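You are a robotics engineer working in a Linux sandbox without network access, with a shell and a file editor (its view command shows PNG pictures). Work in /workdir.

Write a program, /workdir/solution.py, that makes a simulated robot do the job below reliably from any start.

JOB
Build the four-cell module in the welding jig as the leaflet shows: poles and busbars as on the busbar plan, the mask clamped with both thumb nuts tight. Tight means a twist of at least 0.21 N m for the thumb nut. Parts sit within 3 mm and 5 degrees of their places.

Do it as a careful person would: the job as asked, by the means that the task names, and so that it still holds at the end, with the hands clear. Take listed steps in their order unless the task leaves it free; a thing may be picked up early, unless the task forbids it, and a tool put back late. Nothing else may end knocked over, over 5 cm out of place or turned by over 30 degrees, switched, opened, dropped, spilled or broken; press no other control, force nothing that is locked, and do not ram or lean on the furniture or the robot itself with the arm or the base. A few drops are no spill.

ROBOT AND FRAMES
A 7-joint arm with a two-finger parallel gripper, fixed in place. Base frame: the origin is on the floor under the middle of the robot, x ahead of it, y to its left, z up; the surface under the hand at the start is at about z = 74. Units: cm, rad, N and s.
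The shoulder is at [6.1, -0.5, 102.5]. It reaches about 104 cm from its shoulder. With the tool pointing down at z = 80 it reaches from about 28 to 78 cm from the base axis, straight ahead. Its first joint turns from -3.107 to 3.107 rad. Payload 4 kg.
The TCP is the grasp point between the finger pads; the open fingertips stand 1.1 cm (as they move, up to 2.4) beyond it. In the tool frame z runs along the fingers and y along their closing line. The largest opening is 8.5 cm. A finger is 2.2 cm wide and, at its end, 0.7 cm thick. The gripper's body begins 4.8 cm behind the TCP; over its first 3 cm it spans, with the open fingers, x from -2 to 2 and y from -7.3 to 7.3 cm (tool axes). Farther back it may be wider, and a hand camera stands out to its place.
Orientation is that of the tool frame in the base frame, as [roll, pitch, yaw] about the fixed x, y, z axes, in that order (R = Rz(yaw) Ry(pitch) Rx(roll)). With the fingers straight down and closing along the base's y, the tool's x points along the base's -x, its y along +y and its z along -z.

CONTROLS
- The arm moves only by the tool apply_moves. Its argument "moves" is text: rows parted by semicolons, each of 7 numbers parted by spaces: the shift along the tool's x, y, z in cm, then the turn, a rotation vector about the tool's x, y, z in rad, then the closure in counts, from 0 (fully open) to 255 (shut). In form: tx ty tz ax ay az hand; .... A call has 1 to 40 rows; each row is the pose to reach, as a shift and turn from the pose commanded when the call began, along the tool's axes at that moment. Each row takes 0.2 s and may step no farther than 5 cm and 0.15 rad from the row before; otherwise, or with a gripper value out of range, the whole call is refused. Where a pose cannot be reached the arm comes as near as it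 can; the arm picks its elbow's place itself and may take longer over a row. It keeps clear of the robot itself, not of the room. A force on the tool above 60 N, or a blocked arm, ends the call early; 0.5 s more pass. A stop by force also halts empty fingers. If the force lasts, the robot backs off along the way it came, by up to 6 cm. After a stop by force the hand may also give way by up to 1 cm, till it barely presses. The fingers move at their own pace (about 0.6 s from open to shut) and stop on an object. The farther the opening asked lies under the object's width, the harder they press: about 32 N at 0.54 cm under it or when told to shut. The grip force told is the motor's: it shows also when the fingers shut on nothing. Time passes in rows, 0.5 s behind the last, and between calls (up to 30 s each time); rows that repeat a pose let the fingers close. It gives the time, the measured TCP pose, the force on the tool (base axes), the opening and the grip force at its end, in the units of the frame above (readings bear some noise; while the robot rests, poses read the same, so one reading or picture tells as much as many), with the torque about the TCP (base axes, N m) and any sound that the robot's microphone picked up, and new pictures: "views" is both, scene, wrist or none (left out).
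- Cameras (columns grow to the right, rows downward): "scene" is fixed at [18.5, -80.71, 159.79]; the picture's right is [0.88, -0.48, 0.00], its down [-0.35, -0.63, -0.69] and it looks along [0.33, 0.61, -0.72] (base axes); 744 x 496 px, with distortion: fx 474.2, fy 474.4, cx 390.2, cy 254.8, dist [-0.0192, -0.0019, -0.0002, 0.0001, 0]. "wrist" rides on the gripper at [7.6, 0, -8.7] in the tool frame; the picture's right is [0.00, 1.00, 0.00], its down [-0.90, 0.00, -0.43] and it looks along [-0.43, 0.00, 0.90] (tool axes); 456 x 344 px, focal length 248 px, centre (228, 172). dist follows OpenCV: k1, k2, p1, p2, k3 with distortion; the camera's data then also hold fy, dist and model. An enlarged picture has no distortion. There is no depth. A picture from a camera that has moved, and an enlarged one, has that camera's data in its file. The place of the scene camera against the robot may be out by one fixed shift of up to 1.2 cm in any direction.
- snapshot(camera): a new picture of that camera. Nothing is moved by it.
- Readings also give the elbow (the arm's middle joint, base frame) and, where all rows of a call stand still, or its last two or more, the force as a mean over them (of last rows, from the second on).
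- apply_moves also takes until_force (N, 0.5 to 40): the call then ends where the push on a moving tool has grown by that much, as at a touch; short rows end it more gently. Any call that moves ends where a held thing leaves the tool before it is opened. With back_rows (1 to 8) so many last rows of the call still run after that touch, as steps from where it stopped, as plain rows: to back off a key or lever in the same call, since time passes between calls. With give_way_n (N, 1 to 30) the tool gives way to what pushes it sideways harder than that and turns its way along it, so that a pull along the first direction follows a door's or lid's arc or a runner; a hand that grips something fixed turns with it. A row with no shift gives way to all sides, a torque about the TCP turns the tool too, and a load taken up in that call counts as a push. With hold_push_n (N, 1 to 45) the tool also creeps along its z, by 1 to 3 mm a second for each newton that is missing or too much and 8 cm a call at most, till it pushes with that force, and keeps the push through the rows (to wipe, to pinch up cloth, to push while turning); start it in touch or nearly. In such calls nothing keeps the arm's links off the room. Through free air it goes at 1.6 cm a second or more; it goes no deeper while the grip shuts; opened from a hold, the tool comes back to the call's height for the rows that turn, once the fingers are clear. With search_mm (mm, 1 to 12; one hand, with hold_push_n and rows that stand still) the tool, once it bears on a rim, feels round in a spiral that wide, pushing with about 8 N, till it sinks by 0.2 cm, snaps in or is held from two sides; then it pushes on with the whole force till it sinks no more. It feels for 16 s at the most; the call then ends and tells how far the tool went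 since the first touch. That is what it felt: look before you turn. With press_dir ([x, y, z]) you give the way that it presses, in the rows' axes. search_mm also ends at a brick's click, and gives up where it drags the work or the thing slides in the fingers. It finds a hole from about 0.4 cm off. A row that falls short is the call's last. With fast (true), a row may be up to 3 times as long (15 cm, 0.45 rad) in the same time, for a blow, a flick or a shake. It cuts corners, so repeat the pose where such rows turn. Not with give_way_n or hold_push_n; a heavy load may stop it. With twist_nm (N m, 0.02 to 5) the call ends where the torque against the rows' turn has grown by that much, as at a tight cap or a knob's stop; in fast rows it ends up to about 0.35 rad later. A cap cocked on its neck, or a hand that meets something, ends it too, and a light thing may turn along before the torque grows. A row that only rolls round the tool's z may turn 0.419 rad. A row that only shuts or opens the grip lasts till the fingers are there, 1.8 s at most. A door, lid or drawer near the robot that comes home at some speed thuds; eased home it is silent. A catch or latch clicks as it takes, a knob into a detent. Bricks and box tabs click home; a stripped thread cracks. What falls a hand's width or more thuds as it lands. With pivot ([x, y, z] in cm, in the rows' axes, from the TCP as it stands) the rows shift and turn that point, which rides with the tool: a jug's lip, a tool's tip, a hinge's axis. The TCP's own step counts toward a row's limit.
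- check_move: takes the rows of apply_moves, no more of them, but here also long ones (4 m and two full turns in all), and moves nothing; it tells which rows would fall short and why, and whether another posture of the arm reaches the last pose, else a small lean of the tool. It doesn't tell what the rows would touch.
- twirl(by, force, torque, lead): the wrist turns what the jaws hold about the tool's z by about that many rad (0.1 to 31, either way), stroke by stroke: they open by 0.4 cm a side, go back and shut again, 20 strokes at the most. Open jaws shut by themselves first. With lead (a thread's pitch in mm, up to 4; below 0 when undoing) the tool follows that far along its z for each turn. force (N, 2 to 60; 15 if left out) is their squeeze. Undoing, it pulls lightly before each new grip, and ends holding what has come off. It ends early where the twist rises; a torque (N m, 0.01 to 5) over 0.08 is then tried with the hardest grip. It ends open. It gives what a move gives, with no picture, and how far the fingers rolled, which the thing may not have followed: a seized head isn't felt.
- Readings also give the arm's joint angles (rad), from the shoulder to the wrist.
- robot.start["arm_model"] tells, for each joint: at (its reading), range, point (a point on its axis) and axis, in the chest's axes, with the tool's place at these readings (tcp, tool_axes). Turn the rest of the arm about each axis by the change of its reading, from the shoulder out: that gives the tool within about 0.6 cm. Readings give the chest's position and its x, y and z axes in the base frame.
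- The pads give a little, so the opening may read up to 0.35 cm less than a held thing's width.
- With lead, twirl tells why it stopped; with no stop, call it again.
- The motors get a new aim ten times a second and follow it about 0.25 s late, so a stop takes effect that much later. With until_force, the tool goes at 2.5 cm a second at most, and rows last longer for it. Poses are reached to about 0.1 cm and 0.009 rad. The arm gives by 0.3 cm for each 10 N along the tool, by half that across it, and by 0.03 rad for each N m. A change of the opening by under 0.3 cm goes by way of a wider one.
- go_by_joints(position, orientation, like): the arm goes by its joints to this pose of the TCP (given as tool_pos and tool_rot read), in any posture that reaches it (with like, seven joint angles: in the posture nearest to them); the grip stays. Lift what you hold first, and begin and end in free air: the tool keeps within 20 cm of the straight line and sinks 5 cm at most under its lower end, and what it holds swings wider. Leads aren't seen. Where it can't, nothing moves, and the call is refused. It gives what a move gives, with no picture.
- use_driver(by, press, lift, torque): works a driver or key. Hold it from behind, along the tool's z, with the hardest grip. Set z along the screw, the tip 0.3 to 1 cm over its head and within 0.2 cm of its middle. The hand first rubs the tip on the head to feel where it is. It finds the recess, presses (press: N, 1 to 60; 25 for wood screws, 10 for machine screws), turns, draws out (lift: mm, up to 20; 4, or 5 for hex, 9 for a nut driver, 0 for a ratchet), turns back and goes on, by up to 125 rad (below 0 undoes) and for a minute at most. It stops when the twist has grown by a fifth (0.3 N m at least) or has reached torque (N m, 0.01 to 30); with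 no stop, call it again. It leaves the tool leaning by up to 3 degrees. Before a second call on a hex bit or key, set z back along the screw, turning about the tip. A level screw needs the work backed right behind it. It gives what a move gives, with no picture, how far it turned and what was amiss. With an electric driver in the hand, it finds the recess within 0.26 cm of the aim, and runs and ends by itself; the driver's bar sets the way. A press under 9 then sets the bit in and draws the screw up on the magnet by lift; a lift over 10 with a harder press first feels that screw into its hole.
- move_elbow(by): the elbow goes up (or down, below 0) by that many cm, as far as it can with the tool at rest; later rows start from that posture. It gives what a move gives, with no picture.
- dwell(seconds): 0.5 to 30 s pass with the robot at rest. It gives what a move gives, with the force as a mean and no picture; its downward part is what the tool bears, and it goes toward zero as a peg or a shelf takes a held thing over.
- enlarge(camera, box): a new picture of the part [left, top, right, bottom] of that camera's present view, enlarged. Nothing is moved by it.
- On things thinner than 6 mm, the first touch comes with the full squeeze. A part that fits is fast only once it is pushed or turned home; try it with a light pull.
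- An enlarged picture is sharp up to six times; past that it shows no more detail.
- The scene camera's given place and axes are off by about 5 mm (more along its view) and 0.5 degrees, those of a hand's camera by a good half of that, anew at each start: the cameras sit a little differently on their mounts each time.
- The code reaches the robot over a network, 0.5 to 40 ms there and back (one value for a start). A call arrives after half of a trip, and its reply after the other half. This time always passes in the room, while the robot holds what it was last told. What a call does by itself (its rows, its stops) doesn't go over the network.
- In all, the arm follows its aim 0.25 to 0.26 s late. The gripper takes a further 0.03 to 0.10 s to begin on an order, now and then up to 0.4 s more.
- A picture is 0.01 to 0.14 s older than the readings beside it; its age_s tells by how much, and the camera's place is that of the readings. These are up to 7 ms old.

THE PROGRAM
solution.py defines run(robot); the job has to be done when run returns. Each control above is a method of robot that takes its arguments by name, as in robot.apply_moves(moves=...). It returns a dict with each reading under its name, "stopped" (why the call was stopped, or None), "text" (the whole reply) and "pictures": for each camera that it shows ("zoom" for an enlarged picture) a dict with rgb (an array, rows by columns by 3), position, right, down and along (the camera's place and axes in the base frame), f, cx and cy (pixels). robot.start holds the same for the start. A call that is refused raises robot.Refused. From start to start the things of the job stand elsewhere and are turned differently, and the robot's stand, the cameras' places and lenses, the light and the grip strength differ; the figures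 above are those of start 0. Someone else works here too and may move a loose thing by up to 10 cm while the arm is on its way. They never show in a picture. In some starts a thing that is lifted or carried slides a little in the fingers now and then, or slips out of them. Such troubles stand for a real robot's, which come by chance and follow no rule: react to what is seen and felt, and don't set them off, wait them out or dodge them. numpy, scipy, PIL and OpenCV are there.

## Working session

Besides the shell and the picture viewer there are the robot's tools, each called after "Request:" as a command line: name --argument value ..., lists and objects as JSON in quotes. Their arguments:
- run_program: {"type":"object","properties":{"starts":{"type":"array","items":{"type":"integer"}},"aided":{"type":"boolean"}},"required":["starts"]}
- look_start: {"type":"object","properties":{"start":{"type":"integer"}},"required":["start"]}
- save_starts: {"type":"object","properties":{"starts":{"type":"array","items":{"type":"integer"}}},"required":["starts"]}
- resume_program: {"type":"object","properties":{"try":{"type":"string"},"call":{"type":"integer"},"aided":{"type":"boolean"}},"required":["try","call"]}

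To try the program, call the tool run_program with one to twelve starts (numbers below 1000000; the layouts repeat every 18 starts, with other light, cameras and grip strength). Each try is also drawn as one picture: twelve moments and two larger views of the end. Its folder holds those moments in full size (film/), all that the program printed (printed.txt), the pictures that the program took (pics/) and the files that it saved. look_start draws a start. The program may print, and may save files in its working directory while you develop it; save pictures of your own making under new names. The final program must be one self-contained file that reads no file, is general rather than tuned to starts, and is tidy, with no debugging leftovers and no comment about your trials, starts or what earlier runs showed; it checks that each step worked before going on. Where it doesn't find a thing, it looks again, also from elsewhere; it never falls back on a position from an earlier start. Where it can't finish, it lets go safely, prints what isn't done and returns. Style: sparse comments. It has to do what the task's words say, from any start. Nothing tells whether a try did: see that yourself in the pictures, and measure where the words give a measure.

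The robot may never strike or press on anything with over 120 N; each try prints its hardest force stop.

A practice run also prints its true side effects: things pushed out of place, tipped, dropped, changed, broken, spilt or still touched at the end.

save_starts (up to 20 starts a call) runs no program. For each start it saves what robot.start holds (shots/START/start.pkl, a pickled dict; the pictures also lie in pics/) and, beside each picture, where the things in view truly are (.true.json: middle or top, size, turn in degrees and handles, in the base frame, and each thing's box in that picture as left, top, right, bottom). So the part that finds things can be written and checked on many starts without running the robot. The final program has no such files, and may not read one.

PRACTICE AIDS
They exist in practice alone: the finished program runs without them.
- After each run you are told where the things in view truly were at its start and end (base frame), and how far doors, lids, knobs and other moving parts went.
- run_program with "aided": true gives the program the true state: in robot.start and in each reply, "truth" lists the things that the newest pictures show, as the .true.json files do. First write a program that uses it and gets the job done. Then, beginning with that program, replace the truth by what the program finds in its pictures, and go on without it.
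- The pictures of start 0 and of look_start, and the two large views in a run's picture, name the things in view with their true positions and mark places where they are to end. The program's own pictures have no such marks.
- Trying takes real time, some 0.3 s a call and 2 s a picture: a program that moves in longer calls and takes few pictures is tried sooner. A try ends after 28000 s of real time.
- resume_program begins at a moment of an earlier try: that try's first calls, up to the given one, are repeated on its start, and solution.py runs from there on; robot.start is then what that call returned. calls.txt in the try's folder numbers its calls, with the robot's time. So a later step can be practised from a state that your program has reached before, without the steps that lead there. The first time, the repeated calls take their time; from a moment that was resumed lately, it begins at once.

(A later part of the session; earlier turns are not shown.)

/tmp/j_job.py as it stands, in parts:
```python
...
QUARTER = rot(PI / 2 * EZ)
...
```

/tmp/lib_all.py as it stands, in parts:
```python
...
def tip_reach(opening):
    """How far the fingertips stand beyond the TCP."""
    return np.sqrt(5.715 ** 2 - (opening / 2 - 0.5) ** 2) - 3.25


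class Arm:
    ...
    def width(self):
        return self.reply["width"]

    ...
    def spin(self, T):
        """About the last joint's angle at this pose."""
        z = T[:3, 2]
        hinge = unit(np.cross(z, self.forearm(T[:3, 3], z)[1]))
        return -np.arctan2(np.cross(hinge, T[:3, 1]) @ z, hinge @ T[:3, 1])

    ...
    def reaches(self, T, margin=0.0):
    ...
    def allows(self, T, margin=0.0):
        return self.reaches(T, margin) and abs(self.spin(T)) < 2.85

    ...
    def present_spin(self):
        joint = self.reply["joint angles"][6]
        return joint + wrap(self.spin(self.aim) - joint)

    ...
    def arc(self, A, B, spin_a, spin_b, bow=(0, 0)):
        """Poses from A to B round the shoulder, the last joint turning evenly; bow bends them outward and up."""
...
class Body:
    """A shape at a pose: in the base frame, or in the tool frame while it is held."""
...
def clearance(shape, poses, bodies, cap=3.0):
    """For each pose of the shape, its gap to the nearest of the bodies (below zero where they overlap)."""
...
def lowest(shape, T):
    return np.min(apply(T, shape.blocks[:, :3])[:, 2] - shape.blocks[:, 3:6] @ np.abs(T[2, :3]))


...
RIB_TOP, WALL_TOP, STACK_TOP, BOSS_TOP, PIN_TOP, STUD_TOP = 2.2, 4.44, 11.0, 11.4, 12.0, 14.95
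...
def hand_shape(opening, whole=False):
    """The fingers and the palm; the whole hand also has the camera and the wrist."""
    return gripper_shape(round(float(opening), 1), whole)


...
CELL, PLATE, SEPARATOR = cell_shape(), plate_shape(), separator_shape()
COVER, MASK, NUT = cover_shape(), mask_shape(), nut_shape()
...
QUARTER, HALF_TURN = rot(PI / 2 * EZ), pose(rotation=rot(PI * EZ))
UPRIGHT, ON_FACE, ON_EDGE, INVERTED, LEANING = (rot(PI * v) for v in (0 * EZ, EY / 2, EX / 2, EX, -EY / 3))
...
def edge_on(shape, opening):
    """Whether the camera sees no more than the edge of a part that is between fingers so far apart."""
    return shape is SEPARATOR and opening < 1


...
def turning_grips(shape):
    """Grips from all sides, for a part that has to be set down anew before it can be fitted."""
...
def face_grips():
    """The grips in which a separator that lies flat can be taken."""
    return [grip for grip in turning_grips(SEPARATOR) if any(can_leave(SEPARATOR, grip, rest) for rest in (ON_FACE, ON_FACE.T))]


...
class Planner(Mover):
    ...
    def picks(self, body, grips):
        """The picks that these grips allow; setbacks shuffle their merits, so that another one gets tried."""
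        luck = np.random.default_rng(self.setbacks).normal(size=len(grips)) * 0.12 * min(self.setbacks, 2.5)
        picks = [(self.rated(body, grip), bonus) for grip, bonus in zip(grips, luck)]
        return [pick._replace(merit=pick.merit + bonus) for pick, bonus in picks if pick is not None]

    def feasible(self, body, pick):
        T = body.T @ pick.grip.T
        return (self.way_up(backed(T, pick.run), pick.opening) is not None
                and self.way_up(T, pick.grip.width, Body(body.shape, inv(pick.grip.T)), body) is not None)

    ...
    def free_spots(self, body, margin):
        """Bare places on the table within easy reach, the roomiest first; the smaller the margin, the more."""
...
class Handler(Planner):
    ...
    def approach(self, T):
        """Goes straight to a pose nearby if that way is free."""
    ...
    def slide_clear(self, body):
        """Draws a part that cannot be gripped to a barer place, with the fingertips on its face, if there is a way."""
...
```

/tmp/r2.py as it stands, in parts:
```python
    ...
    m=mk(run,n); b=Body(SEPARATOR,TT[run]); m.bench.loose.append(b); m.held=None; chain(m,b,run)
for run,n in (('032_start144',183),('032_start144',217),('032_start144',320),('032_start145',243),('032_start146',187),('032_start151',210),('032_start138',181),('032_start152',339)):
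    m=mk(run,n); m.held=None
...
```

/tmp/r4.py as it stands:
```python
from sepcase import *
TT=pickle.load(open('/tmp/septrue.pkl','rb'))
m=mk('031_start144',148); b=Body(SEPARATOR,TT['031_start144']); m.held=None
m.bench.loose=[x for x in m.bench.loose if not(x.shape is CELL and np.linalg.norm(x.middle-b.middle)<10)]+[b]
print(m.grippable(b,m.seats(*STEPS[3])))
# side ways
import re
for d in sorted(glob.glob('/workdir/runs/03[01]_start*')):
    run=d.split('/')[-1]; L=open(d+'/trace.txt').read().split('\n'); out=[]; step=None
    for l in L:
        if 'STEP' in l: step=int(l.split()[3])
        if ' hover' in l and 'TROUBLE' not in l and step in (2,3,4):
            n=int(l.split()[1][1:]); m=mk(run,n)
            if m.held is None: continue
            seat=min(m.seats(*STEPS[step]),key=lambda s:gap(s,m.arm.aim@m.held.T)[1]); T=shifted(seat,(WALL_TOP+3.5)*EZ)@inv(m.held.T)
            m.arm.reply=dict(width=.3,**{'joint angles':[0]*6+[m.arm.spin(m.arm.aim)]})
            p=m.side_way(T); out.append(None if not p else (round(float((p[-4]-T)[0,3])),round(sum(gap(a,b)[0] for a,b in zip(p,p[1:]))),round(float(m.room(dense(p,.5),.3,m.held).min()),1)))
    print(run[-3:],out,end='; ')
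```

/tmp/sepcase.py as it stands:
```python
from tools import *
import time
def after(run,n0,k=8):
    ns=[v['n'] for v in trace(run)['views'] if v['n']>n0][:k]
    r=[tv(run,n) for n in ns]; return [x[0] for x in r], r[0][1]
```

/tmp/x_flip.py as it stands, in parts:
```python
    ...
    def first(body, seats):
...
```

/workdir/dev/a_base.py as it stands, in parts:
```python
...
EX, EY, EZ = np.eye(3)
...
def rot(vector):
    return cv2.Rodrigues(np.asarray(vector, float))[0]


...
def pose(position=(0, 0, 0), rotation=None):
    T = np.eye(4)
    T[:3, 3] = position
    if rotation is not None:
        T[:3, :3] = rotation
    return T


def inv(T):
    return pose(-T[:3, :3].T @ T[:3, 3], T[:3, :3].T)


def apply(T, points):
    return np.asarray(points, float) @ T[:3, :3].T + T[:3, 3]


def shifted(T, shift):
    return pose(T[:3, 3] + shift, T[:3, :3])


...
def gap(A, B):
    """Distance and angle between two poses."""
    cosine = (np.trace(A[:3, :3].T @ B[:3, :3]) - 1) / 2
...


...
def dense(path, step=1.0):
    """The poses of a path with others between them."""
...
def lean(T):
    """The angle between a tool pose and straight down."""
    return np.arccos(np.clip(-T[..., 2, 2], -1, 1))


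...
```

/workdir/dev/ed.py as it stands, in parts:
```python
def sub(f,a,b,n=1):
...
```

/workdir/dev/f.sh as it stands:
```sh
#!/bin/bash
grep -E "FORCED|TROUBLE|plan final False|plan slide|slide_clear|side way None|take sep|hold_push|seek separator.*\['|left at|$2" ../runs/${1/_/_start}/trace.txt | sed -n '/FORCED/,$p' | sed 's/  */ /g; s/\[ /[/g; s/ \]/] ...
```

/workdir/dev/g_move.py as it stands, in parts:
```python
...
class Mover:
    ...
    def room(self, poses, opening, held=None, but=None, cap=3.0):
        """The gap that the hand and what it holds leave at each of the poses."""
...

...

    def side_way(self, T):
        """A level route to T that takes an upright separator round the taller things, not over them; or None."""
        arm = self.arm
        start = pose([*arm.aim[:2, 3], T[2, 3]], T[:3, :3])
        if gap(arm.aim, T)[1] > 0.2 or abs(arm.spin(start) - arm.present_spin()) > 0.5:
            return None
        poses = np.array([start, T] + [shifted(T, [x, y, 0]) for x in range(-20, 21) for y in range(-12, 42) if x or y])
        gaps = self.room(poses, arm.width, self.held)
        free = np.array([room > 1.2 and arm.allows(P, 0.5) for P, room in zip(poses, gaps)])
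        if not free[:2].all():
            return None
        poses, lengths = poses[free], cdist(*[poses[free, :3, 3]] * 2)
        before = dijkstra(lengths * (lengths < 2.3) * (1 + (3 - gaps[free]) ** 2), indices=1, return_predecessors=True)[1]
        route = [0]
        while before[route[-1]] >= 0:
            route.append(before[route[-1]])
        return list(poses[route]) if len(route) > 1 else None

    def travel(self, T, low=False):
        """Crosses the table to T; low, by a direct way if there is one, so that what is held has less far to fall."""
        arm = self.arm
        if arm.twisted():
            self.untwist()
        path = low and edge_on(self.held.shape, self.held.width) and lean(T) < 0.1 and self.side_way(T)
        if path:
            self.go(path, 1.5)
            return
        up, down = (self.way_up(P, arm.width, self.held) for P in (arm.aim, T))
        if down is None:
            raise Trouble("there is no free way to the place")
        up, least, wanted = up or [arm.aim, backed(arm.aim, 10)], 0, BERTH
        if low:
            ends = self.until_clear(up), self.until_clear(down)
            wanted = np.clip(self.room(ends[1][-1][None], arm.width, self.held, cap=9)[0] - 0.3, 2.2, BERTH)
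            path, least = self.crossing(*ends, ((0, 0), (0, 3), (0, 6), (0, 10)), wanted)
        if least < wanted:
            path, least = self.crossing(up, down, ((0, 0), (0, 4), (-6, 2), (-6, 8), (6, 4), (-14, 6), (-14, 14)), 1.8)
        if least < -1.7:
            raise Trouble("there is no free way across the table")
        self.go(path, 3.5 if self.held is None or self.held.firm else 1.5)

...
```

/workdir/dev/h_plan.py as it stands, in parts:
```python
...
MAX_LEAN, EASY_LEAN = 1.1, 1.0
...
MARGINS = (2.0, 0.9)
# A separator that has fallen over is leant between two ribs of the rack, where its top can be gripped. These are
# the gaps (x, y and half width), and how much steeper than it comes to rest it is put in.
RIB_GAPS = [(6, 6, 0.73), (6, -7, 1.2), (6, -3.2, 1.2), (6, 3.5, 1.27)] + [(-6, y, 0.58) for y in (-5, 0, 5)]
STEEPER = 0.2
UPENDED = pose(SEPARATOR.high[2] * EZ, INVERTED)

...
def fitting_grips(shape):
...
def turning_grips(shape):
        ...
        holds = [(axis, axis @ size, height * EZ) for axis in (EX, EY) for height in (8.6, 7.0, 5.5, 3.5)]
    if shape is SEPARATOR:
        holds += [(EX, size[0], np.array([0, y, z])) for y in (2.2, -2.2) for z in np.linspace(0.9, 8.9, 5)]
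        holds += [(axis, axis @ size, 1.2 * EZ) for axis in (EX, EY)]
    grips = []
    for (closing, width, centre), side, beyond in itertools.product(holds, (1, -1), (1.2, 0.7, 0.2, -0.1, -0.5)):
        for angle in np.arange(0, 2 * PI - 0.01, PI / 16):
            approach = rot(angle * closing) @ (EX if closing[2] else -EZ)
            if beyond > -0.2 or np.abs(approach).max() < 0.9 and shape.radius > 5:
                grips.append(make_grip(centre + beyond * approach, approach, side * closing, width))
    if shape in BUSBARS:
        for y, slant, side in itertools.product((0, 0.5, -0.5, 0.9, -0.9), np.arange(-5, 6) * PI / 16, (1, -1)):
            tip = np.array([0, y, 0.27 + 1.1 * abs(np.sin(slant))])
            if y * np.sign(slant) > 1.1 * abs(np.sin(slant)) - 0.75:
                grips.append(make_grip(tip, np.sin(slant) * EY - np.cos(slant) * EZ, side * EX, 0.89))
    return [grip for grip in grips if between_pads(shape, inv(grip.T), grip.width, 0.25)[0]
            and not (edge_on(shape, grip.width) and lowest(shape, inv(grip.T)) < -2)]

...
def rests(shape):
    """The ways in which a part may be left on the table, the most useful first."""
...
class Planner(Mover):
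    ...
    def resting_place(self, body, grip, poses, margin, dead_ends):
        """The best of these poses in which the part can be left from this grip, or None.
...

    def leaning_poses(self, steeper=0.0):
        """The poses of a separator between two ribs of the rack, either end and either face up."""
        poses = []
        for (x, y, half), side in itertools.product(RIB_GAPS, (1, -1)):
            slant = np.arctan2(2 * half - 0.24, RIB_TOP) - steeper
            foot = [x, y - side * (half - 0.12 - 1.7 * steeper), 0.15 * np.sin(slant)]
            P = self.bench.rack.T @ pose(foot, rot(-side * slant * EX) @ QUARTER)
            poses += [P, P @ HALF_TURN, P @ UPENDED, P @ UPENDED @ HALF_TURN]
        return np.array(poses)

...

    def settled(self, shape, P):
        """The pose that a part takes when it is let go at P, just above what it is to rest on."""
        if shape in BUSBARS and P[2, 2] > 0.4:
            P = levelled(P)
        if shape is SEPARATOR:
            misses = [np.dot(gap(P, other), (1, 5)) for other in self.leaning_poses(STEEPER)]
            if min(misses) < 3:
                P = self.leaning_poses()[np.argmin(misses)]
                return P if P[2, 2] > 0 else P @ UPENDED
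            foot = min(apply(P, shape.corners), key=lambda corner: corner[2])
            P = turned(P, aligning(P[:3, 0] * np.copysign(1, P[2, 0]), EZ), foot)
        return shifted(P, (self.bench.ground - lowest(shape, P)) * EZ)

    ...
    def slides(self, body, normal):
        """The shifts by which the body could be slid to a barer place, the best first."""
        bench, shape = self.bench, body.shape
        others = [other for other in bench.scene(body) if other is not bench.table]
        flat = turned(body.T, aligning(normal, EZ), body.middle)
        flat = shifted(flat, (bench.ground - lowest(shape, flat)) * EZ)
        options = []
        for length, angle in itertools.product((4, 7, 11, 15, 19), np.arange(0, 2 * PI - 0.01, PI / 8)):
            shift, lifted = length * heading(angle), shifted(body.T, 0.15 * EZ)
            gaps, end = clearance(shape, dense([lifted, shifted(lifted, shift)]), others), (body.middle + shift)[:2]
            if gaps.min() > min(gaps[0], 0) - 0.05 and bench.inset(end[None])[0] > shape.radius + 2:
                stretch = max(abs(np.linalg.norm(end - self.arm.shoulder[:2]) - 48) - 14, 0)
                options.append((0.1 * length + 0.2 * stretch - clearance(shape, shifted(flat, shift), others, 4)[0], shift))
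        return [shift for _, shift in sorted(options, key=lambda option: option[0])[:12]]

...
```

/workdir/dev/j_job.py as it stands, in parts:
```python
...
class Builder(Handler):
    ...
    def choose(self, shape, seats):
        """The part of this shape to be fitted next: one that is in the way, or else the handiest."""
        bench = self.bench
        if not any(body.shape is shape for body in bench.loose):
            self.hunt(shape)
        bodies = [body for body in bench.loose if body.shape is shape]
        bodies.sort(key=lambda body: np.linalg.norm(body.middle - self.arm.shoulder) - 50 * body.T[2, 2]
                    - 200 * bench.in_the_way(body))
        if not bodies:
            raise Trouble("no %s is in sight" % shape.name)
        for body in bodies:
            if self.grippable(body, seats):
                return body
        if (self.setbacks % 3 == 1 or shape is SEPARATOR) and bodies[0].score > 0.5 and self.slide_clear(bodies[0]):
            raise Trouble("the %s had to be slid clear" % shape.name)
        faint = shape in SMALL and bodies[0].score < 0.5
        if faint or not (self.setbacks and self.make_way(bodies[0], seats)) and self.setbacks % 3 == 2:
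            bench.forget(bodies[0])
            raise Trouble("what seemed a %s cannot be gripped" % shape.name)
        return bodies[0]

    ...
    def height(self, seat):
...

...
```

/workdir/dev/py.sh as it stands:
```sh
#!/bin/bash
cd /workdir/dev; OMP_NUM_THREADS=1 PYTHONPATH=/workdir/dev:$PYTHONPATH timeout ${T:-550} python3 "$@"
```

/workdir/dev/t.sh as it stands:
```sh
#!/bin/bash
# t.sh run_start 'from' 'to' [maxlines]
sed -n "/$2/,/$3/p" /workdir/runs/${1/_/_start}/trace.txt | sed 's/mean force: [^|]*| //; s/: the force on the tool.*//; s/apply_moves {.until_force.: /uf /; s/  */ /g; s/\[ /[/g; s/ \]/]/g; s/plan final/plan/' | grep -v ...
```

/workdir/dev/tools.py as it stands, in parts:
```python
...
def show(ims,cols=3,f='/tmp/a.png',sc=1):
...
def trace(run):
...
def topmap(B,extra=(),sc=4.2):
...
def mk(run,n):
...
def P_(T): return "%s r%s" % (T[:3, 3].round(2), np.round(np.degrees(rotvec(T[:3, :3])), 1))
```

```bash
cd /workdir/dev; W=150 ./t.sh 033_144 '#251' '#265' 14; grep -B9 "TROUBLE take the separator slipped" ../runs/033_start138/trace.txt | sed 's/  */ /g' | cut -c1-150; cat > /tmp/r5.py <<'E'
from sepcase import *
import re
for d in sorted(glob.glob('/workdir/runs/033_start*')):
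    L=open(d+'/trace.txt').read().split('\n'); cur=None
    def nums(l): return [float(x) for x in re.findall(r'-?\d+\.\d*',l[l.index('['):])]
    for i,l in enumerate(L):
        if 'take separator' in l and 'left at' in L[i-1]:
            a=nums(l); R=rot(np.radians(a[3:6]))
            if R[2,2]<.3: continue
            cs=[]
            for k in L[i+1:i+14]:
                if 'take sep' in k: break
                if 'confirm separator' in k: b=nums(k); cs.append('%.2f/%.2f(%.2f)%s'%(np.arccos(rot(np.radians(b[3:6]))[2,2]),np.linalg.norm(np.subtract(a[:3],b[:3])),b[6],'' if 'True' in k else 'F'))
            print(d[-3:],l.split()[1],'pred %.2f'%np.arccos(R[2,2]),cs)
E
./py.sh /tmp/r5.py; for r in 145 152; do grep -B6 "is 0.0 cm" ../runs/033_start$r/trace.txt | sed 's/  */ /g' | grep -v confirm| cut -c1-170; done
```

```text
 472.2 #251 left at [-8.47 31.8 9.06] r[121.2 121.6 -12.2]
 472.2 #251 take separator[52.49 23.54 74.87] r[-17.8 17.8 88.8] 
 472.2 #251 plan True open 2.5/0.3 run 3.4 lean 0.40/0.00 spin -0.82 merit 2.26 to [61.04 -9.03 75.21] r[0. -0. 90.1]
 479.9 #257 confirm separator True [52.55 23.47 74.85] r[-18.4 18.7 89.1] 0.75
 479.9 #258 confirm cell True [41.83 20.86 74.01] r[0. -0. -34.4] 0.59
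 479.9 #258 confirm cell True [56.74 43.24 74.01] r[-0. 0. 67.7] 0.63
 479.9 #258 plan True open 2.5/0.3 run 3.4 lean 0.41/0.00 spin -0.82 merit 2.25 to [61.04 -9.03 75.21] r[0. -0. 90.1]
 484.8 #262 confirm separator True [52.54 23.49 74.79] r[-18.2 18.6 88.9] 0.82
 490.1 #265 TROUBLE take the separator slipped out of the fingers
 453.0 #281 plan final False open 8.4/6.2 run 1.5 lean 0.20/0.80 spin -0.91 merit 0.32 to [54.49 21.24 74.88] r[-25.9 25.9 87.3]
 453.0 #281 take separator[58.65 11.18 74.16] r[ 46.8 80.9 -46.8] 
 453.0 #281 plan final False open 8.4/6.2 run 1.5 lean 0.20/0.80 spin -0.91 merit 0.32 to [54.49 21.24 74.88] r[-25.9 25.9 87.3]
 463.5 #284 confirm separator True [58.61 11.32 73.92] r[ 46.3 80. -47.1] 0.81
 463.5 #284 plan final False open 8.4/6.2 run 1.5 lean 0.18/0.80 spin -0.92 merit 0.35 to [54.49 21.24 74.88] r[-25.9 25.9 87.3]
 469.0 #288 confirm separator True [58.58 11.4 73.92] r[ 46.5 80.2 -46.9] 0.84
 469.0 #288 confirm separator True [58.61 11.34 73.94] r[ 46.7 80. -46.8] 0.81
 473.1 #291 apply_moves {'until_force': 3} [63.02 3.54 75.78] F [ 0.2 -0.1 0.1] w 7.12 stopped in row 4: the force on the tool changed by as much as w
 476.9 #293 apply_moves {'until_force': 20} [63.09 3.59 78.33] F [0.1 0.2 0.2] w 0.0 stopped in row 6: the held thing left the tool; the commanded pos
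 476.9 #293 TROUBLE take the separator slipped out of the fingers
138 #249 pred 0.78 ['0.77/0.22(0.84)', '0.77/0.19(0.82)']
138 #348 pred 0.81 ['0.80/0.22(0.82)', '0.81/0.24(0.85)']
138 #397 pred 0.81 ['0.83/0.08(0.82)', '0.84/0.09(0.83)']
144 #251 pred 0.40 ['0.41/0.09(0.75)', '0.41/0.11(0.82)']
145 #403 pred 0.81 ['0.80/0.19(0.86)', '0.80/0.19(0.83)']
146 #263 pred 0.51 ['0.51/0.17(0.78)', '0.51/0.14(0.75)']
146 #314 pred 0.51 ['0.52/0.24(0.81)', '0.52/0.22(0.81)']
146 #363 pred 0.78 ['0.77/0.16(0.83)', '0.77/0.12(0.81)']
149 #252 pred 0.51 ['0.52/0.07(0.82)', '0.52/0.10(0.69)', '0.52/0.10(0.82)']
149 #272 pred 0.51 ['0.52/0.20(0.76)', '0.52/0.22(0.80)']
149 #323 pred 0.51 ['0.52/0.14(0.81)', '0.52/0.27(0.87)', '0.52/0.21(0.82)']
149 #343 pred 0.51 ['0.52/0.08(0.81)', '0.52/0.23(0.85)', '0.52/0.15(0.83)']
149 #363 pred 0.51 ['0.52/0.11(0.82)', '0.52/0.26(0.86)', '0.52/0.15(0.79)']
149 #383 pred 0.51 ['0.52/0.05(0.82)', '0.52/0.21(0.86)', '0.52/0.14(0.83)']
149 #437 pred 0.51 ['0.49/0.36(0.73)', '0.49/0.42(0.66)']
149 #513 pred 0.51 ['0.52/0.11(0.83)', '0.52/0.22(0.87)', '0.52/0.16(0.83)']
149 #533 pred 0.51 ['0.52/0.14(0.84)', '0.52/0.23(0.88)', '0.52/0.18(0.84)']
149 #553 pred 0.51 ['0.52/0.07(0.82)', '0.52/0.23(0.86)', '0.52/0.20(0.84)']
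149 #573 pred 0.51 ['0.52/0.12(0.81)', '0.52/0.20(0.88)', '0.52/0.15(0.82)']
149 #627 pred 0.51 ['0.52/0.18(0.77)', '0.52/0.20(0.81)']
150 #221 pred 0.40 ['0.42/0.22(0.69)', '0.41/0.25(0.72)']
151 #266 pred 0.40 ['0.41/0.10(0.78)', '0.41/0.07(0.80)']
152 #273 pred 0.81 ['0.80/0.20(0.87)', '0.81/0.18(0.81)']
152 #373 pred 0.40 ['0.41/0.16(0.74)', '0.41/0.09(0.78)']
152 #424 pred 0.40 ['0.41/0.11(0.79)', '0.41/0.17(0.82)']
 450.6 #278 plan final False open 8.4/6.2 run 1.5 lean 0.59/0.41 spin -2.76 merit 0.44 to [64.46 16.57 83.09] r[108.5 108.5 -32.1]
 465.8 #281 plan final False open 8.4/6.2 run 1.5 lean 0.59/0.41 spin -2.76 merit 0.44 to [64.46 16.57 83.09] r[108.5 108.5 -32.1]
 474.8 #288 apply_moves {'until_force': 3} [40.01 0.77 75.94] F [1.1 0.7 0.7] w 7.1 stopped in row 4: the force on the tool changed by as much as was asked; the commanded
 482.8 #293 TROUBLE take the grip on the separator is 0.0 cm wide
--
 540.6 #332 plan final False open 8.4/6.2 run 1.5 lean 0.59/0.41 spin 2.82 merit 0.60 to [64.47 11.23 74.87] r[-25.9 25.9 87.3]
 546.4 #335 plan final False open 8.4/6.2 run 1.5 lean 0.59/0.41 spin 2.83 merit 0.60 to [64.47 11.23 74.87] r[-25.9 25.9 87.3]
 555.5 #342 apply_moves {'until_force': 3} [ 38.37 -10.05 75.94] F [-0.8 -0.7 1. ] w 7.11 stopped in row 4: the force on the tool changed by as much as was asked; the com
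 563.6 #347 TROUBLE take the grip on the separator is 0.0 cm wide
 507.8 #308 plan final False open 8.4/6.2 run 1.5 lean 0.59/0.79 spin -1.86 merit 0.53 to [52.41 35.76 84.46] r[121.3 121.5 -11.9]
 517.4 #315 apply_moves {'until_force': 3} [74.73 -3.19 75.93] F [ 0.6 -0.7 1.3] w 7.07 stopped in row 5: the force on the tool changed by as much as was asked; the comma
 519.3 #316 apply_moves {} [74.65 -3.06 76.6 ] F [-1.8 1. 4.3] w 0.0 mean force: [-1.28, 0.35, 4.35] | joints allow a turn about the tool's z of: [1.92, -5.061] | stopped
 522.4 #318 TROUBLE take the grip on the separator is 0.0 cm wide
```

```bash
cd /workdir/dev; cat > /tmp/e4.py <<'E'
from ed import sub
s=open('g_move.py').read()
a=s.index('    def side_way('); b=s.index('    def travel(')
s=s[:a]+'''    def side_way(self, T):
        """A level route to T that takes the held part round the taller things and not over them; or None."""
        arm = self.arm
        start = shifted(arm.aim, 2 * EZ)
        xs, ys = (range(min(0, int(end)) - 17, max(0, int(end)) + 18) for end in (start - T)[:2, 3])
        poses = np.array([T] + [shifted(T, [x, y, 0]) for x in xs for y in ys if x or y])
        gaps = self.room(poses, arm.width, self.held)
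        inset = self.bench.inset((poses @ self.held.T)[:, :2, 3])
        free = np.array([fine and arm.allows(P, 0.5) for P, fine in zip(poses, (gaps > 1.2) & (inset > 4))])
        if not free[0]:
            return None
        costs = (1 + (3 - gaps) ** 2 + 0.3 * np.maximum(20 - inset, 0))[free]
        poses, lengths = poses[free], cdist(*[poses[free, :3, 3]] * 2)
        onward = dijkstra(lengths * (lengths < 2.3) * costs, indices=0, return_predecessors=True)[1]
        entries = [k for k in np.argsort(np.linalg.norm((poses - start)[:, :2, 3], axis=1) + costs) if onward[k] >= 0]
        for k in entries[:300:10]:
            path = [start] + arm.arc(start, poses[k], arm.present_spin(), arm.spin(poses[k]))
            if all(map(arm.reaches, path)) and self.room(dense(path), arm.width, self.held).min() > 1:
                while k:
                    k = onward[k]
                    path.append(poses[k])
                return path
        return None

'''+s[b:]
s=s.replace('''        path = low and edge_on(self.held.shape, self.held.width) and lean(T) < 0.1 and self.side_way(T)
''','''        # A separator bounces far when it falls from a height.
        path = low and self.held.shape is SEPARATOR and self.side_way(T)
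''')
open('g_move.py','w').write(s)
s=open('h_plan.py').read()
a=s.index('    def leaning_poses('); b=s.index('    def settled(')
s=s[:a]+'''    def leaning_poses(self):
        """The poses in which a separator is put between two ribs of the rack, each with the one in which it then rests."""
        for (x, y, half), side in itertools.product(RIB_GAPS, (1, -1)):
            slant = np.arctan2(2 * half - 0.24, RIB_TOP)
            start, end = (self.bench.rack.T @ pose([x, y - side * (half - 0.12 - 1.7 * steeper), 0.1],
                                                   rot(side * (steeper - slant) * EX) @ QUARTER) for steeper in (0.2, 0))
            if self.arm.reaches(end @ fitting_grips(SEPARATOR)[0].T, 1):
                yield from ((P, end) for P in (start, start @ HALF_TURN, start @ UPENDED, start @ UPENDED @ HALF_TURN))

    def place_to_lean(self, body, grip):
        """Where else in the rack a separator in this grip can be leant, or None."""
        key = grip.T.tobytes()
        if key not in self.leanings:
            poses = np.reshape([P for P, end in self.leaning_poses() if lean(P @ grip.T) < MAX_LEAN
                                and np.linalg.norm(apply(end, SEPARATOR.middle) - body.middle) > 1], (-1, 4, 4))
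            poses = poses[clearance(SEPARATOR, poses, [other for other in self.bench.loose if other is not body]) > 1]
            self.leanings[key] = self.resting_place(body, grip, poses, MARGINS[1], set())
        return self.leanings[key]

'''+s[b:]
open('h_plan.py','w').write(s)
sub('h_plan.py','''            misses = [np.dot(gap(P, other), (1, 5)) for other in self.leaning_poses(STEEPER)]
            if min(misses) < 3:
                P = self.leaning_poses()[np.argmin(misses)]
                return P if P[2, 2] > 0 else P @ UPENDED
''','''            for start, end in self.leaning_poses():
                if np.dot(gap(P, start), (1, 5)) < 2.5:
                    return end
''')
sub('h_plan.py','''# the gaps (x, y and half width), and how much steeper than it comes to rest it is put in.
''','''# the gaps between them: x, y and half the width.
''')
sub('h_plan.py','STEEPER = 0.2\n','')
sub('h_plan.py','''            if beyond > -0.2 or np.abs(approach).max() < 0.9 and shape.radius > 5:
''','''            if shape is SEPARATOR and abs(approach[0] * (centre - shape.middle)[2]) > 2.2:
                continue
            if beyond > -0.2 or np.abs(approach).max() < 0.9 and shape.radius > 5:
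''')
sub('h_plan.py','''        """The shifts by which the body could be slid to a barer place, the best first."""
        bench, shape = self.bench, body.shape
''','''        """The shifts by which the body could be slid to a bare place, or after setbacks to any; the best first."""
        bench, shape, random = self.bench, body.shape, np.random.default_rng(self.setbacks)
''')
sub('h_plan.py','''            if gaps.min() > min(gaps[0], 0) - 0.05 and bench.inset(end[None])[0] > shape.radius + 2:
                stretch = max(abs(np.linalg.norm(end - self.arm.shoulder[:2]) - 48) - 14, 0)
                options.append((0.1 * length + 0.2 * stretch - clearance(shape, shifted(flat, shift), others, 4)[0], shift))
''','''            free = clearance(shape, shifted(flat, shift), others, 4)[0]
            stretch = max(abs(np.linalg.norm(end - self.arm.shoulder[:2]) - 48) - 14, 0)
            if gaps.min() > min(gaps[0], 0) - 0.1 and bench.inset(end[None])[0] > shape.radius + 2 and stretch < 9:
                if free > 1 or self.setbacks > 1:
                    options.append((0.2 * stretch + (0.1 * length - free if free > 1 else random.uniform(3, 5)), shift))
''')
sub('j_job.py','''        if (self.setbacks % 3 == 1 or shape is SEPARATOR) and bodies[0].score > 0.5 and self.slide_clear(bodies[0]):
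''','''        if self.setbacks % 2 == (shape is not SEPARATOR) and bodies[0].score > 0.5 and self.slide_clear(bodies[0]):
''')
E
PYTHONPATH=/workdir/dev:$PYTHONPATH python /tmp/e4.py; sed -i "s/('032_start152',339))/('032_start152',339),('033_start150',336),('033_start145',278),('033_start149',304),('033_start138',281),('033_start152',308))/" /tmp/r2.py; ./py.sh /tmp/r2.py | cut -c1-150 & time ./py.sh /tmp/r4.py > /tmp/o4; wait; cat /tmp/o4
```

```text
031_start144 the separator cannot be gripped where it is [-1.31 14.31  3.04] r[88.4 31.5 49.1] 0.0 None 1.0 0.0
031_start146 False w 0.3 open 1.8 tip [0.    1.351 1.749] lean 0.86 0.83 merit 1.72 [6.   8.69 9.44] r[ 117.8 -117.8   18.2] 0.6
031_start146 True w 0.3 open 2.5 tip [0.  0.  7.6] lean 0.51 0.00 merit 2.15 [  2.47 -33.07   0.42] r[ 0.   0.  89.9] 0.1
032_start144 False w 6.2 open 8.4 tip [0.647 0.    5.768] lean 0.18 0.98 merit 2.35 [-6.    1.79  9.71] r[121.4 121.4 -11.9] 0.8
032_start144 True w 0.3 open 2.5 tip [0.  0.  7.6] lean 0.40 0.00 merit 2.26 [  2.48 -29.94   0.41] r[ 0.   0.  89.9] 0.1
032_start144 False w 6.2 open 7.2 tip [-0.416  0.     3.222] lean 0.59 0.79 merit 1.00 [-6.   -3.21  9.71] r[121.4 121.4 -11.9] 0.4
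032_start144 True w 0.3 open 2.5 tip [0.  0.  7.6] lean 0.40 0.00 merit 2.26 [  2.48 -29.94   0.41] r[ 0.   0.  89.9] 0.1
032_start144 False w 6.2 open 8.4 tip [-0.416  0.     5.222] lean 0.59 0.79 merit 2.17 [-6.   -3.21  9.71] r[121.4 121.4 -11.9] 0.4
032_start144 True w 0.3 open 2.5 tip [0.  0.  7.6] lean 0.40 0.00 merit 2.26 [  2.48 -33.02   0.41] r[ 0.   0.  89.9] 0.1
032_start145 the separator cannot be gripped where it is [19.96  4.12 -0.3 ] r[-75.2  58.3  56.1] 0.8705395821774864 None 0.2 0.1
032_start146 the separator cannot be gripped where it is [-7.76 -5.39  0.05] r[-87.4  54.4  71.5] 0.7710870532027865 ('[-2.76 -0.31  9.07] r[-112.9   
032_start146 False w 6.2 open 7.7 tip [-0.416  0.     5.222] lean 0.59 0.79 merit 1.81 [-6.   -6.79  9.71] r[-121.4  121.4   11.9] 0.5
032_start146 True w 0.3 open 2.5 tip [0.  0.  7.6] lean 0.40 0.00 merit 2.28 [  2.48 -29.98   0.41] r[ 0.   0.  89.9] 0.1
032_start151 the separator cannot be gripped where it is [20.47 17.74 -0.91] r[-74.9  67.   75.6] 0.6896664147681091 ('[-2.6   0.08  4.87] r[-38.2  83
032_start151 False w 6.2 open 8.4 tip [-0.416  0.     5.222] lean 0.59 0.41 merit 2.13 [ 6.   -2.4   8.32] r[108.5 108.5 -32.2] 0.5
032_start151 True w 0.3 open 2.5 tip [0.  0.  7.6] lean 0.78 0.00 merit 1.82 [  2.52 -33.04   0.4 ] r[ 0.  0. 90.] 0.1
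032_start138 the separator cannot be gripped where it is [ 8.83  7.03 -0.38] r[-72.1  73.4  86.3] 0.7180493996932775 None 0.4 0.1
032_start152 the separator cannot be gripped where it is [ 8.58 11.    0.14] r[-105.9   35.7  105.9] 0.5241091651078141 ('[-2.6   0.02  1.98] r[-36.9 
032_start152 the separator cannot be gripped where it is [16.35  3.21 -1.06] r[-105.9   35.7  105.9] 0.5241091651078141 ('[-2.6   0.02  4.92] r[-32.4 
032_start152 the separator cannot be gripped where it is [16.34 -0.79 -1.06] r[-105.9   35.7  105.9] 0.5241091651078141 ('[-2.6   0.02  4.92] r[-29.8 
032_start152 the separator cannot be gripped where it is [16.35  3.21 -1.06] r[-105.9   35.7  105.9] 0.5241091651078141 ('[-2.6   0.02  4.92] r[-32.4 
033_start150 the separator cannot be gripped where it is [  7.76 -11.28   0.4 ] r[-59.9  68.7  55.4] 0.6986385360417364 None 0.5 0.2
033_start145 the separator cannot be gripped where it is [-20.97  11.53  -1.05] r[ 77.   64.  -76.9] 0.7691930677168137 None 0.2 0.1
033_start149 False w 6.2 open 8.4 tip [-0.098  0.     3.52 ] lean 0.20 0.20 merit 1.83 [ 4.89 20.61 -0.64] r[-127.3   -0.   127.2] 8.8
033_start149 False w 6.2 open 8.4 tip [-0.416  0.     3.778] lean 0.59 0.68 merit 2.05 [6.   5.73 0.1 ] r[-13.8  13.8  89.2] 0.3
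033_start149 True w 0.3 open 2.5 tip [0.  0.  7.6] lean 0.51 0.00 merit 0.98 [  2.48 -33.04   0.4 ] r[ 0.   0.1 90. ] 0.1
033_start138 False w 6.2 open 7.7 tip [-0.098  0.     7.02 ] lean 0.20 0.20 merit 1.19 [ 26.5  -46.63  -0.63] r[ 115.    22.8 -114.9] 9.3
033_start138 False w 6.2 open 8.4 tip [-0.416  0.     3.778] lean 0.59 0.41 merit 2.02 [ 6.   -7.74  0.1 ] r[-25.9  25.9  87.3] 0.4
033_start138 True w 0.3 open 2.5 tip [0.  0.  7.6] lean 0.78 0.00 merit 1.81 [  2.46 -33.07   0.41] r[ 0.  0. 90.] 0.0
033_start152 the separator cannot be gripped where it is [13.78 -2.33 -1.05] r[ 57.6  76.  -57.7] 0.7839440481391299 ('[-2.61 -0.02  4.89] r[114.4  23
033_start152 the separator cannot be gripped where it is [10.95  0.5  -1.05] r[ 57.6  76.  -57.7] 0.7839440481391299 ('[-2.6  -0.02  4.89] r[83.5 58.9
033_start152 the separator cannot be gripped where it is [10.95  4.5  -1.06] r[ 57.6  76.  -57.7] 0.7839440481391299 ('[-2.6  -0.02  4.89] r[81.1 60.9
033_start152 the separator cannot be gripped where it is [10.96  8.5  -1.06] r[ 57.6  76.  -57.7] 0.7839440481391299 ('[-2.6  -0.02  4.89] r[78.6 62.9
True
132 [(6, 32, 2.2), (6, 38, 2.2), (6, 45, 2.2)]; 133 [(6, 31, 2.2), (6, 38, 2.2), (5, 46, 2.2)]; 134 [(6, 31, 2.2), (6, 38, 2.2), (6, 45, 2.2)]; 135 [(6, 31, 2.2), (6, 38, 2.2), (6, 46, 2.2)]; 136 [(-3, 35, 2.1), (-3, 41, 1.2), None]; 137 [(6, 31, 2.1), (6, 38, 2.2), (6, 45, 2.2)]; 138 [(6, 32, 1.2), (6, 39, 1.4), (6, 45, 1.4)]; 139 [(6, 31, 1.4), (6, 38, 1.4), (6, 45, 1.4)]; 140 [(6, 32, 2.2), (6, 38, 2.2), (6, 45, 2.2)]; 141 [(6, 32, 2.1), (6, 39, 2.2), (4, 46, 2.0)]; 142 [(3, 31, 1.6), None, None]; 143 [(3, 31, 1.8), (3, 37, 1.2), (3, 40, 1.0)]; 144 [(-3, 36, 1.8), (-3, 38, 1.6), None]; 145 [(-3, 37, 1.4), (-3, 44, 1.4), (-3, 51, 1.5)]; 146 [(6, 32, 2.2), (6, 38, 2.2), (6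, 46, 2.2)]; 147 [(3, 32, 1.8), (3, 38, 1.8), (3, 45, 1.8)]; 148 [(6, 31, 2.2), (6, 38, 2.2), (5, 45, 1.6)]; 149 [(6, 32, 2.2), (6, 39, 2.2), (3, 46, 2.2)]; 150 [(6, 32, 2.2), (6, 38, 2.2), (6, 45, 2.2)]; 151 [(6, 32, 2.2), (6, 38, 2.2), (6, 45, 2.2)]; 152 [(6, 32, 2.2), (6, 38, 2.2), (6, 45, 2.2)]; 153 [(6, 32, 2.2), (6, 38, 2.2), (6, 45, 2.2)]; 154 [(-3, 36, 2.1), (-3, 40, 1.2), None]; 155 [(3, 31, 2.1), (3, 38, 2.2), (3, 45, 2.2)]; 
real	0m25.094s
user	0m24.228s
sys	0m0.632s
```

```bash
cd /workdir/dev; sed -i 's/(1 + (3 - gaps) \*\* 2 + 0.3 \* np.maximum(20 - inset, 0))/(1 + (3 - gaps) ** 3 + 0.1 * np.maximum(20 - inset, 0))/' g_move.py; cat > /tmp/r3.py <<'E'
from sepcase import *
ims=[]
for run,n in (('033_start152',308),('033_start145',278),('033_start150',336),('032_start145',243)):
    m=mk(run,n); m.held=None
    b=[b for b in m.bench.loose if b.shape is SEPARATOR and b.T[2,2]<.9][0]
    ps=m.picks(b,turning_grips(SEPARATOR)); print(run,len(face_grips()),len(ps),[(round(float(lean(b.T@p.grip.T)),1),round(float(p.merit),1),m.feasible(b,p)) for p in ps][:12])
    print([P_(inv(m.bench.rack.T)@e) for _,e in list(m.leaning_poses())[::4]])
    print([(apply(g.T,tip_reach(6.2)*EZ).round(1)[[0,2]].tolist(),round(float(g.T[2,2]),2),round(float(g.T[2,0]),1)) for g in face_grips() if g.T[0,2]>0 and m.place_to_lean(b,g) is not None])
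    print([len(m.free_spots(b,x)) for x in MARGINS])
    ims.append(topmap(m.bench,[Body(NUT,pose(p)) for p in m.free_spots(b,.9)],sc=3.2))
print(sorted(set((round(float(g.T[2,2]),2),round(float(lowest(hand_shape(6.2),pose(rotation=ON_FACE)@g.T)+.15),2)) for g in face_grips() if g.T[0,2]>0)))
show(ims,2)
E
./py.sh /tmp/r3.py
```

```text
033_start152 132 10 [(0.6, 0.8, True), (0.6, 0.8, True), (0.6, 1.3, True), (0.6, 1.3, True), (0.0, -0.0, True), (0.2, 0.9, True), (0.6, 1.5, True), (0.0, 0.0, True), (0.2, 0.9, True), (0.6, 1.4, True)]
['[6.   6.61 0.1 ] r[ 22.7 -22.7  87.9]', '[ 6.   -5.92  0.1 ] r[ 34.8 -34.8  85. ]', '[ 6.   -2.12  0.1 ] r[ 34.8 -34.8  85. ]', '[6.   4.65 0.1 ] r[ 36.2 -36.2  84.6]', '[-6.   -5.46  0.1 ] r[-17.8  17.8  88.7]', '[-6.   -4.54  0.1 ] r[ 17.8 -17.8  88.7]', '[-6.   -0.46  0.1 ] r[-17.8  17.8  88.7]', '[-6.    0.46  0.1 ] r[ 17.8 -17.8  88.7]', '[-6.    4.54  0.1 ] r[-17.8  17.8  88.7]', '[-6.    5.46  0.1 ] r[ 17.8 -17.8  88.7]']
[([-0.4, 6.6], 0.71, -0.7), ([-0.4, 7.4], -0.71, -0.7), ([-0.4, 6.6], 0.71, 0.7), ([-0.4, 7.4], -0.71, 0.7), ([-0.4, 5.1], 0.71, -0.7), ([-0.4, 5.9], -0.71, -0.7), ([-0.4, 5.1], 0.71, 0.7), ([-0.4, 5.9], -0.71, 0.7), ([-0.4, 3.1], 0.71, -0.7), ([-0.4, 3.9], -0.71, -0.7), ([-0.4, 3.1], 0.71, 0.7), ([-0.4, 3.9], -0.71, 0.7)]
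[8, 39]
033_start145 132 0 []
['[6.   6.61 0.1 ] r[ 22.7 -22.7  87.9]', '[ 6.   -8.08  0.1 ] r[-34.8  34.8  85. ]', '[ 6.   -5.92  0.1 ] r[ 34.8 -34.8  85. ]', '[ 6.   -2.12  0.1 ] r[ 34.8 -34.8  85. ]', '[6.   4.65 0.1 ] r[ 36.2 -36.2  84.6]', '[-6.   -5.46  0.1 ] r[-17.8  17.8  88.7]', '[-6.   -4.54  0.1 ] r[ 17.8 -17.8  88.7]', '[-6.   -0.46  0.1 ] r[-17.8  17.8  88.7]', '[-6.    0.46  0.1 ] r[ 17.8 -17.8  88.7]', '[-6.    4.54  0.1 ] r[-17.8  17.8  88.7]', '[-6.    5.46  0.1 ] r[ 17.8 -17.8  88.7]']
[([-0.1, 7.0], 0.38, -0.9), ([-0.1, 7.0], -0.38, -0.9), ([-0.4, 6.6], 0.71, -0.7), ([-0.4, 6.7], 0.56, -0.8), ([-0.4, 7.3], -0.56, -0.8), ([-0.4, 7.4], -0.71, -0.7), ([-0.1, 7.0], 0.38, 0.9), ([-0.1, 7.0], -0.38, 0.9), ([-0.4, 6.6], 0.71, 0.7), ([-0.4, 6.7], 0.56, 0.8), ([-0.4, 7.3], -0.56, 0.8), ([-0.4, 7.4], -0.71, 0.7), ([-0.1, 5.5], 0.38, -0.9), ([-0.1, 5.5], -0.38, -0.9), ([-0.4, 5.1], 0.71, -0.7), ([-0.4, 5.2], 0.56, -0.8), ([-0.4, 5.8], -0.56, -0.8), ([-0.4, 5.9], -0.71, -0.7), ([-0.1, 5.5], 0.38, 0.9), ([-0.1, 5.5], -0.38, 0.9), ([-0.4, 5.1], 0.71, 0.7), ([-0.4, 5.2], 0.56, 0.8), ([-0.4, 5.8], -0.56, 0.8), ([-0.4, 5.9], -0.71, 0.7), ([-0.1, 3.5], 0.38, -0.9), ([-0.1, 3.5], -0.38, -0.9), ([-0.4, 3.1], 0.71, -0.7), ([-0.4, 3.2], 0.56, -0.8), ([-0.4, 3.8], -0.56, -0.8), ([-0.4, 3.9], -0.71, -0.7), ([-0.1, 3.5], 0.38, 0.9), ([-0.1, 3.5], -0.38, 0.9), ([-0.4, 3.1], 0.71, 0.7), ([-0.4, 3.2], 0.56, 0.8), ([-0.4, 3.8], -0.56, 0.8), ([-0.4, 3.9], -0.71, 0.7)]
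[8, 40]
033_start150 132 0 []
['[6.   6.61 0.1 ] r[ 22.7 -22.7  87.9]', '[ 6.   -8.08  0.1 ] r[-34.8  34.8  85. ]', '[ 6.   -5.92  0.1 ] r[ 34.8 -34.8  85. ]', '[ 6.   -2.12  0.1 ] r[ 34.8 -34.8  85. ]', '[6.   4.65 0.1 ] r[ 36.2 -36.2  84.6]', '[-6.   -5.46  0.1 ] r[-17.8  17.8  88.7]', '[-6.   -4.54  0.1 ] r[ 17.8 -17.8  88.7]', '[-6.   -0.46  0.1 ] r[-17.8  17.8  88.7]', '[-6.    0.46  0.1 ] r[ 17.8 -17.8  88.7]', '[-6.    4.54  0.1 ] r[-17.8  17.8  88.7]', '[-6.    5.46  0.1 ] r[ 17.8 -17.8  88.7]']
[([0.2, 7.0], -0.2, -1.0), ([-0.1, 7.0], 0.38, -0.9), ([-0.1, 7.0], -0.2, -1.0), ([-0.1, 7.0], -0.38, -0.9), ([-0.4, 6.6], 0.71, -0.7), ([-0.4, 6.7], 0.56, -0.8), ([-0.4, 7.3], -0.56, -0.8), ([-0.4, 7.4], -0.71, -0.7), ([0.2, 7.0], -0.2, 1.0), ([-0.1, 7.0], 0.38, 0.9), ([-0.1, 7.0], -0.2, 1.0), ([-0.1, 7.0], -0.38, 0.9), ([-0.4, 6.6], 0.71, 0.7), ([-0.4, 6.7], 0.56, 0.8), ([-0.4, 7.3], -0.56, 0.8), ([-0.4, 7.4], -0.71, 0.7), ([-0.1, 5.5], 0.38, -0.9), ([-0.1, 5.5], -0.38, -0.9), ([-0.4, 5.1], 0.71, -0.7), ([-0.4, 5.2], 0.56, -0.8), ([-0.4, 5.8], -0.56, -0.8), ([-0.4, 5.9], -0.71, -0.7), ([-0.1, 5.5], 0.38, 0.9), ([-0.1, 5.5], -0.38, 0.9), ([-0.4, 5.1], 0.71, 0.7), ([-0.4, 5.2], 0.56, 0.8), ([-0.4, 5.8], -0.56, 0.8), ([-0.4, 5.9], -0.71, 0.7), ([0.2, 3.5], 0.2, -1.0), ([-0.1, 3.5], 0.38, -0.9), ([-0.1, 3.5], -0.38, -0.9), ([-0.4, 3.1], 0.71, -0.7), ([-0.4, 3.2], 0.56, -0.8), ([-0.4, 3.8], -0.56, -0.8), ([-0.4, 3.9], -0.71, -0.7), ([0.2, 3.5], 0.2, 1.0), ([-0.1, 3.5], 0.38, 0.9), ([-0.1, 3.5], -0.38, 0.9), ([-0.4, 3.1], 0.71, 0.7), ([-0.4, 3.2], 0.56, 0.8), ([-0.4, 3.8], -0.56, 0.8), ([-0.4, 3.9], -0.71, 0.7)]
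[7, 40]
032_start145 132 0 []
['[6.   6.61 0.1 ] r[ 22.7 -22.7  87.9]', '[ 6.   -8.08  0.1 ] r[-34.8  34.8  85. ]', '[ 6.   -5.92  0.1 ] r[ 34.8 -34.8  85. ]', '[ 6.   -2.12  0.1 ] r[ 34.8 -34.8  85. ]', '[6.   4.65 0.1 ] r[ 36.2 -36.2  84.6]', '[-6.   -5.46  0.1 ] r[-17.8  17.8  88.7]', '[-6.   -4.54  0.1 ] r[ 17.8 -17.8  88.7]', '[-6.   -0.46  0.1 ] r[-17.8  17.8  88.7]', '[-6.    0.46  0.1 ] r[ 17.8 -17.8  88.7]', '[-6.    4.54  0.1 ] r[-17.8  17.8  88.7]', '[-6.    5.46  0.1 ] r[ 17.8 -17.8  88.7]']
[([-0.1, 7.0], 0.38, -0.9), ([-0.1, 7.0], -0.38, -0.9), ([-0.4, 6.6], 0.71, -0.7), ([-0.4, 6.7], 0.56, -0.8), ([-0.4, 7.3], -0.56, -0.8), ([-0.4, 7.4], -0.71, -0.7), ([-0.1, 7.0], 0.38, 0.9), ([-0.1, 7.0], -0.38, 0.9), ([-0.4, 6.6], 0.71, 0.7), ([-0.4, 6.7], 0.56, 0.8), ([-0.4, 7.3], -0.56, 0.8), ([-0.4, 7.4], -0.71, 0.7), ([-0.1, 5.5], 0.38, -0.9), ([-0.1, 5.5], -0.38, -0.9), ([-0.4, 5.1], 0.71, -0.7), ([-0.4, 5.2], 0.56, -0.8), ([-0.4, 5.8], -0.56, -0.8), ([-0.4, 5.9], -0.71, -0.7), ([-0.1, 5.5], 0.38, 0.9), ([-0.1, 5.5], -0.38, 0.9), ([-0.4, 5.1], 0.71, 0.7), ([-0.4, 5.2], 0.56, 0.8), ([-0.4, 5.8], -0.56, 0.8), ([-0.4, 5.9], -0.71, 0.7), ([-0.1, 3.5], 0.38, -0.9), ([-0.1, 3.5], -0.38, -0.9), ([-0.4, 3.1], 0.71, -0.7), ([-0.4, 3.2], 0.56, -0.8), ([-0.4, 3.8], -0.56, -0.8), ([-0.4, 3.9], -0.71, -0.7), ([-0.1, 3.5], 0.38, 0.9), ([-0.1, 3.5], -0.38, 0.9), ([-0.4, 3.1], 0.71, 0.7), ([-0.4, 3.2], 0.56, 0.8), ([-0.4, 3.8], -0.56, 0.8), ([-0.4, 3.9], -0.71, 0.7)]
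[8, 39]
[(-0.71, -0.27), (-0.56, -0.05), (-0.38, -0.18), (-0.2, -0.26), (-0.2, 0.03), (0.0, -0.05), (0.2, -0.26), (0.2, 0.03), (0.38, -0.18), (0.56, -0.05), (0.71, -0.27)]
```

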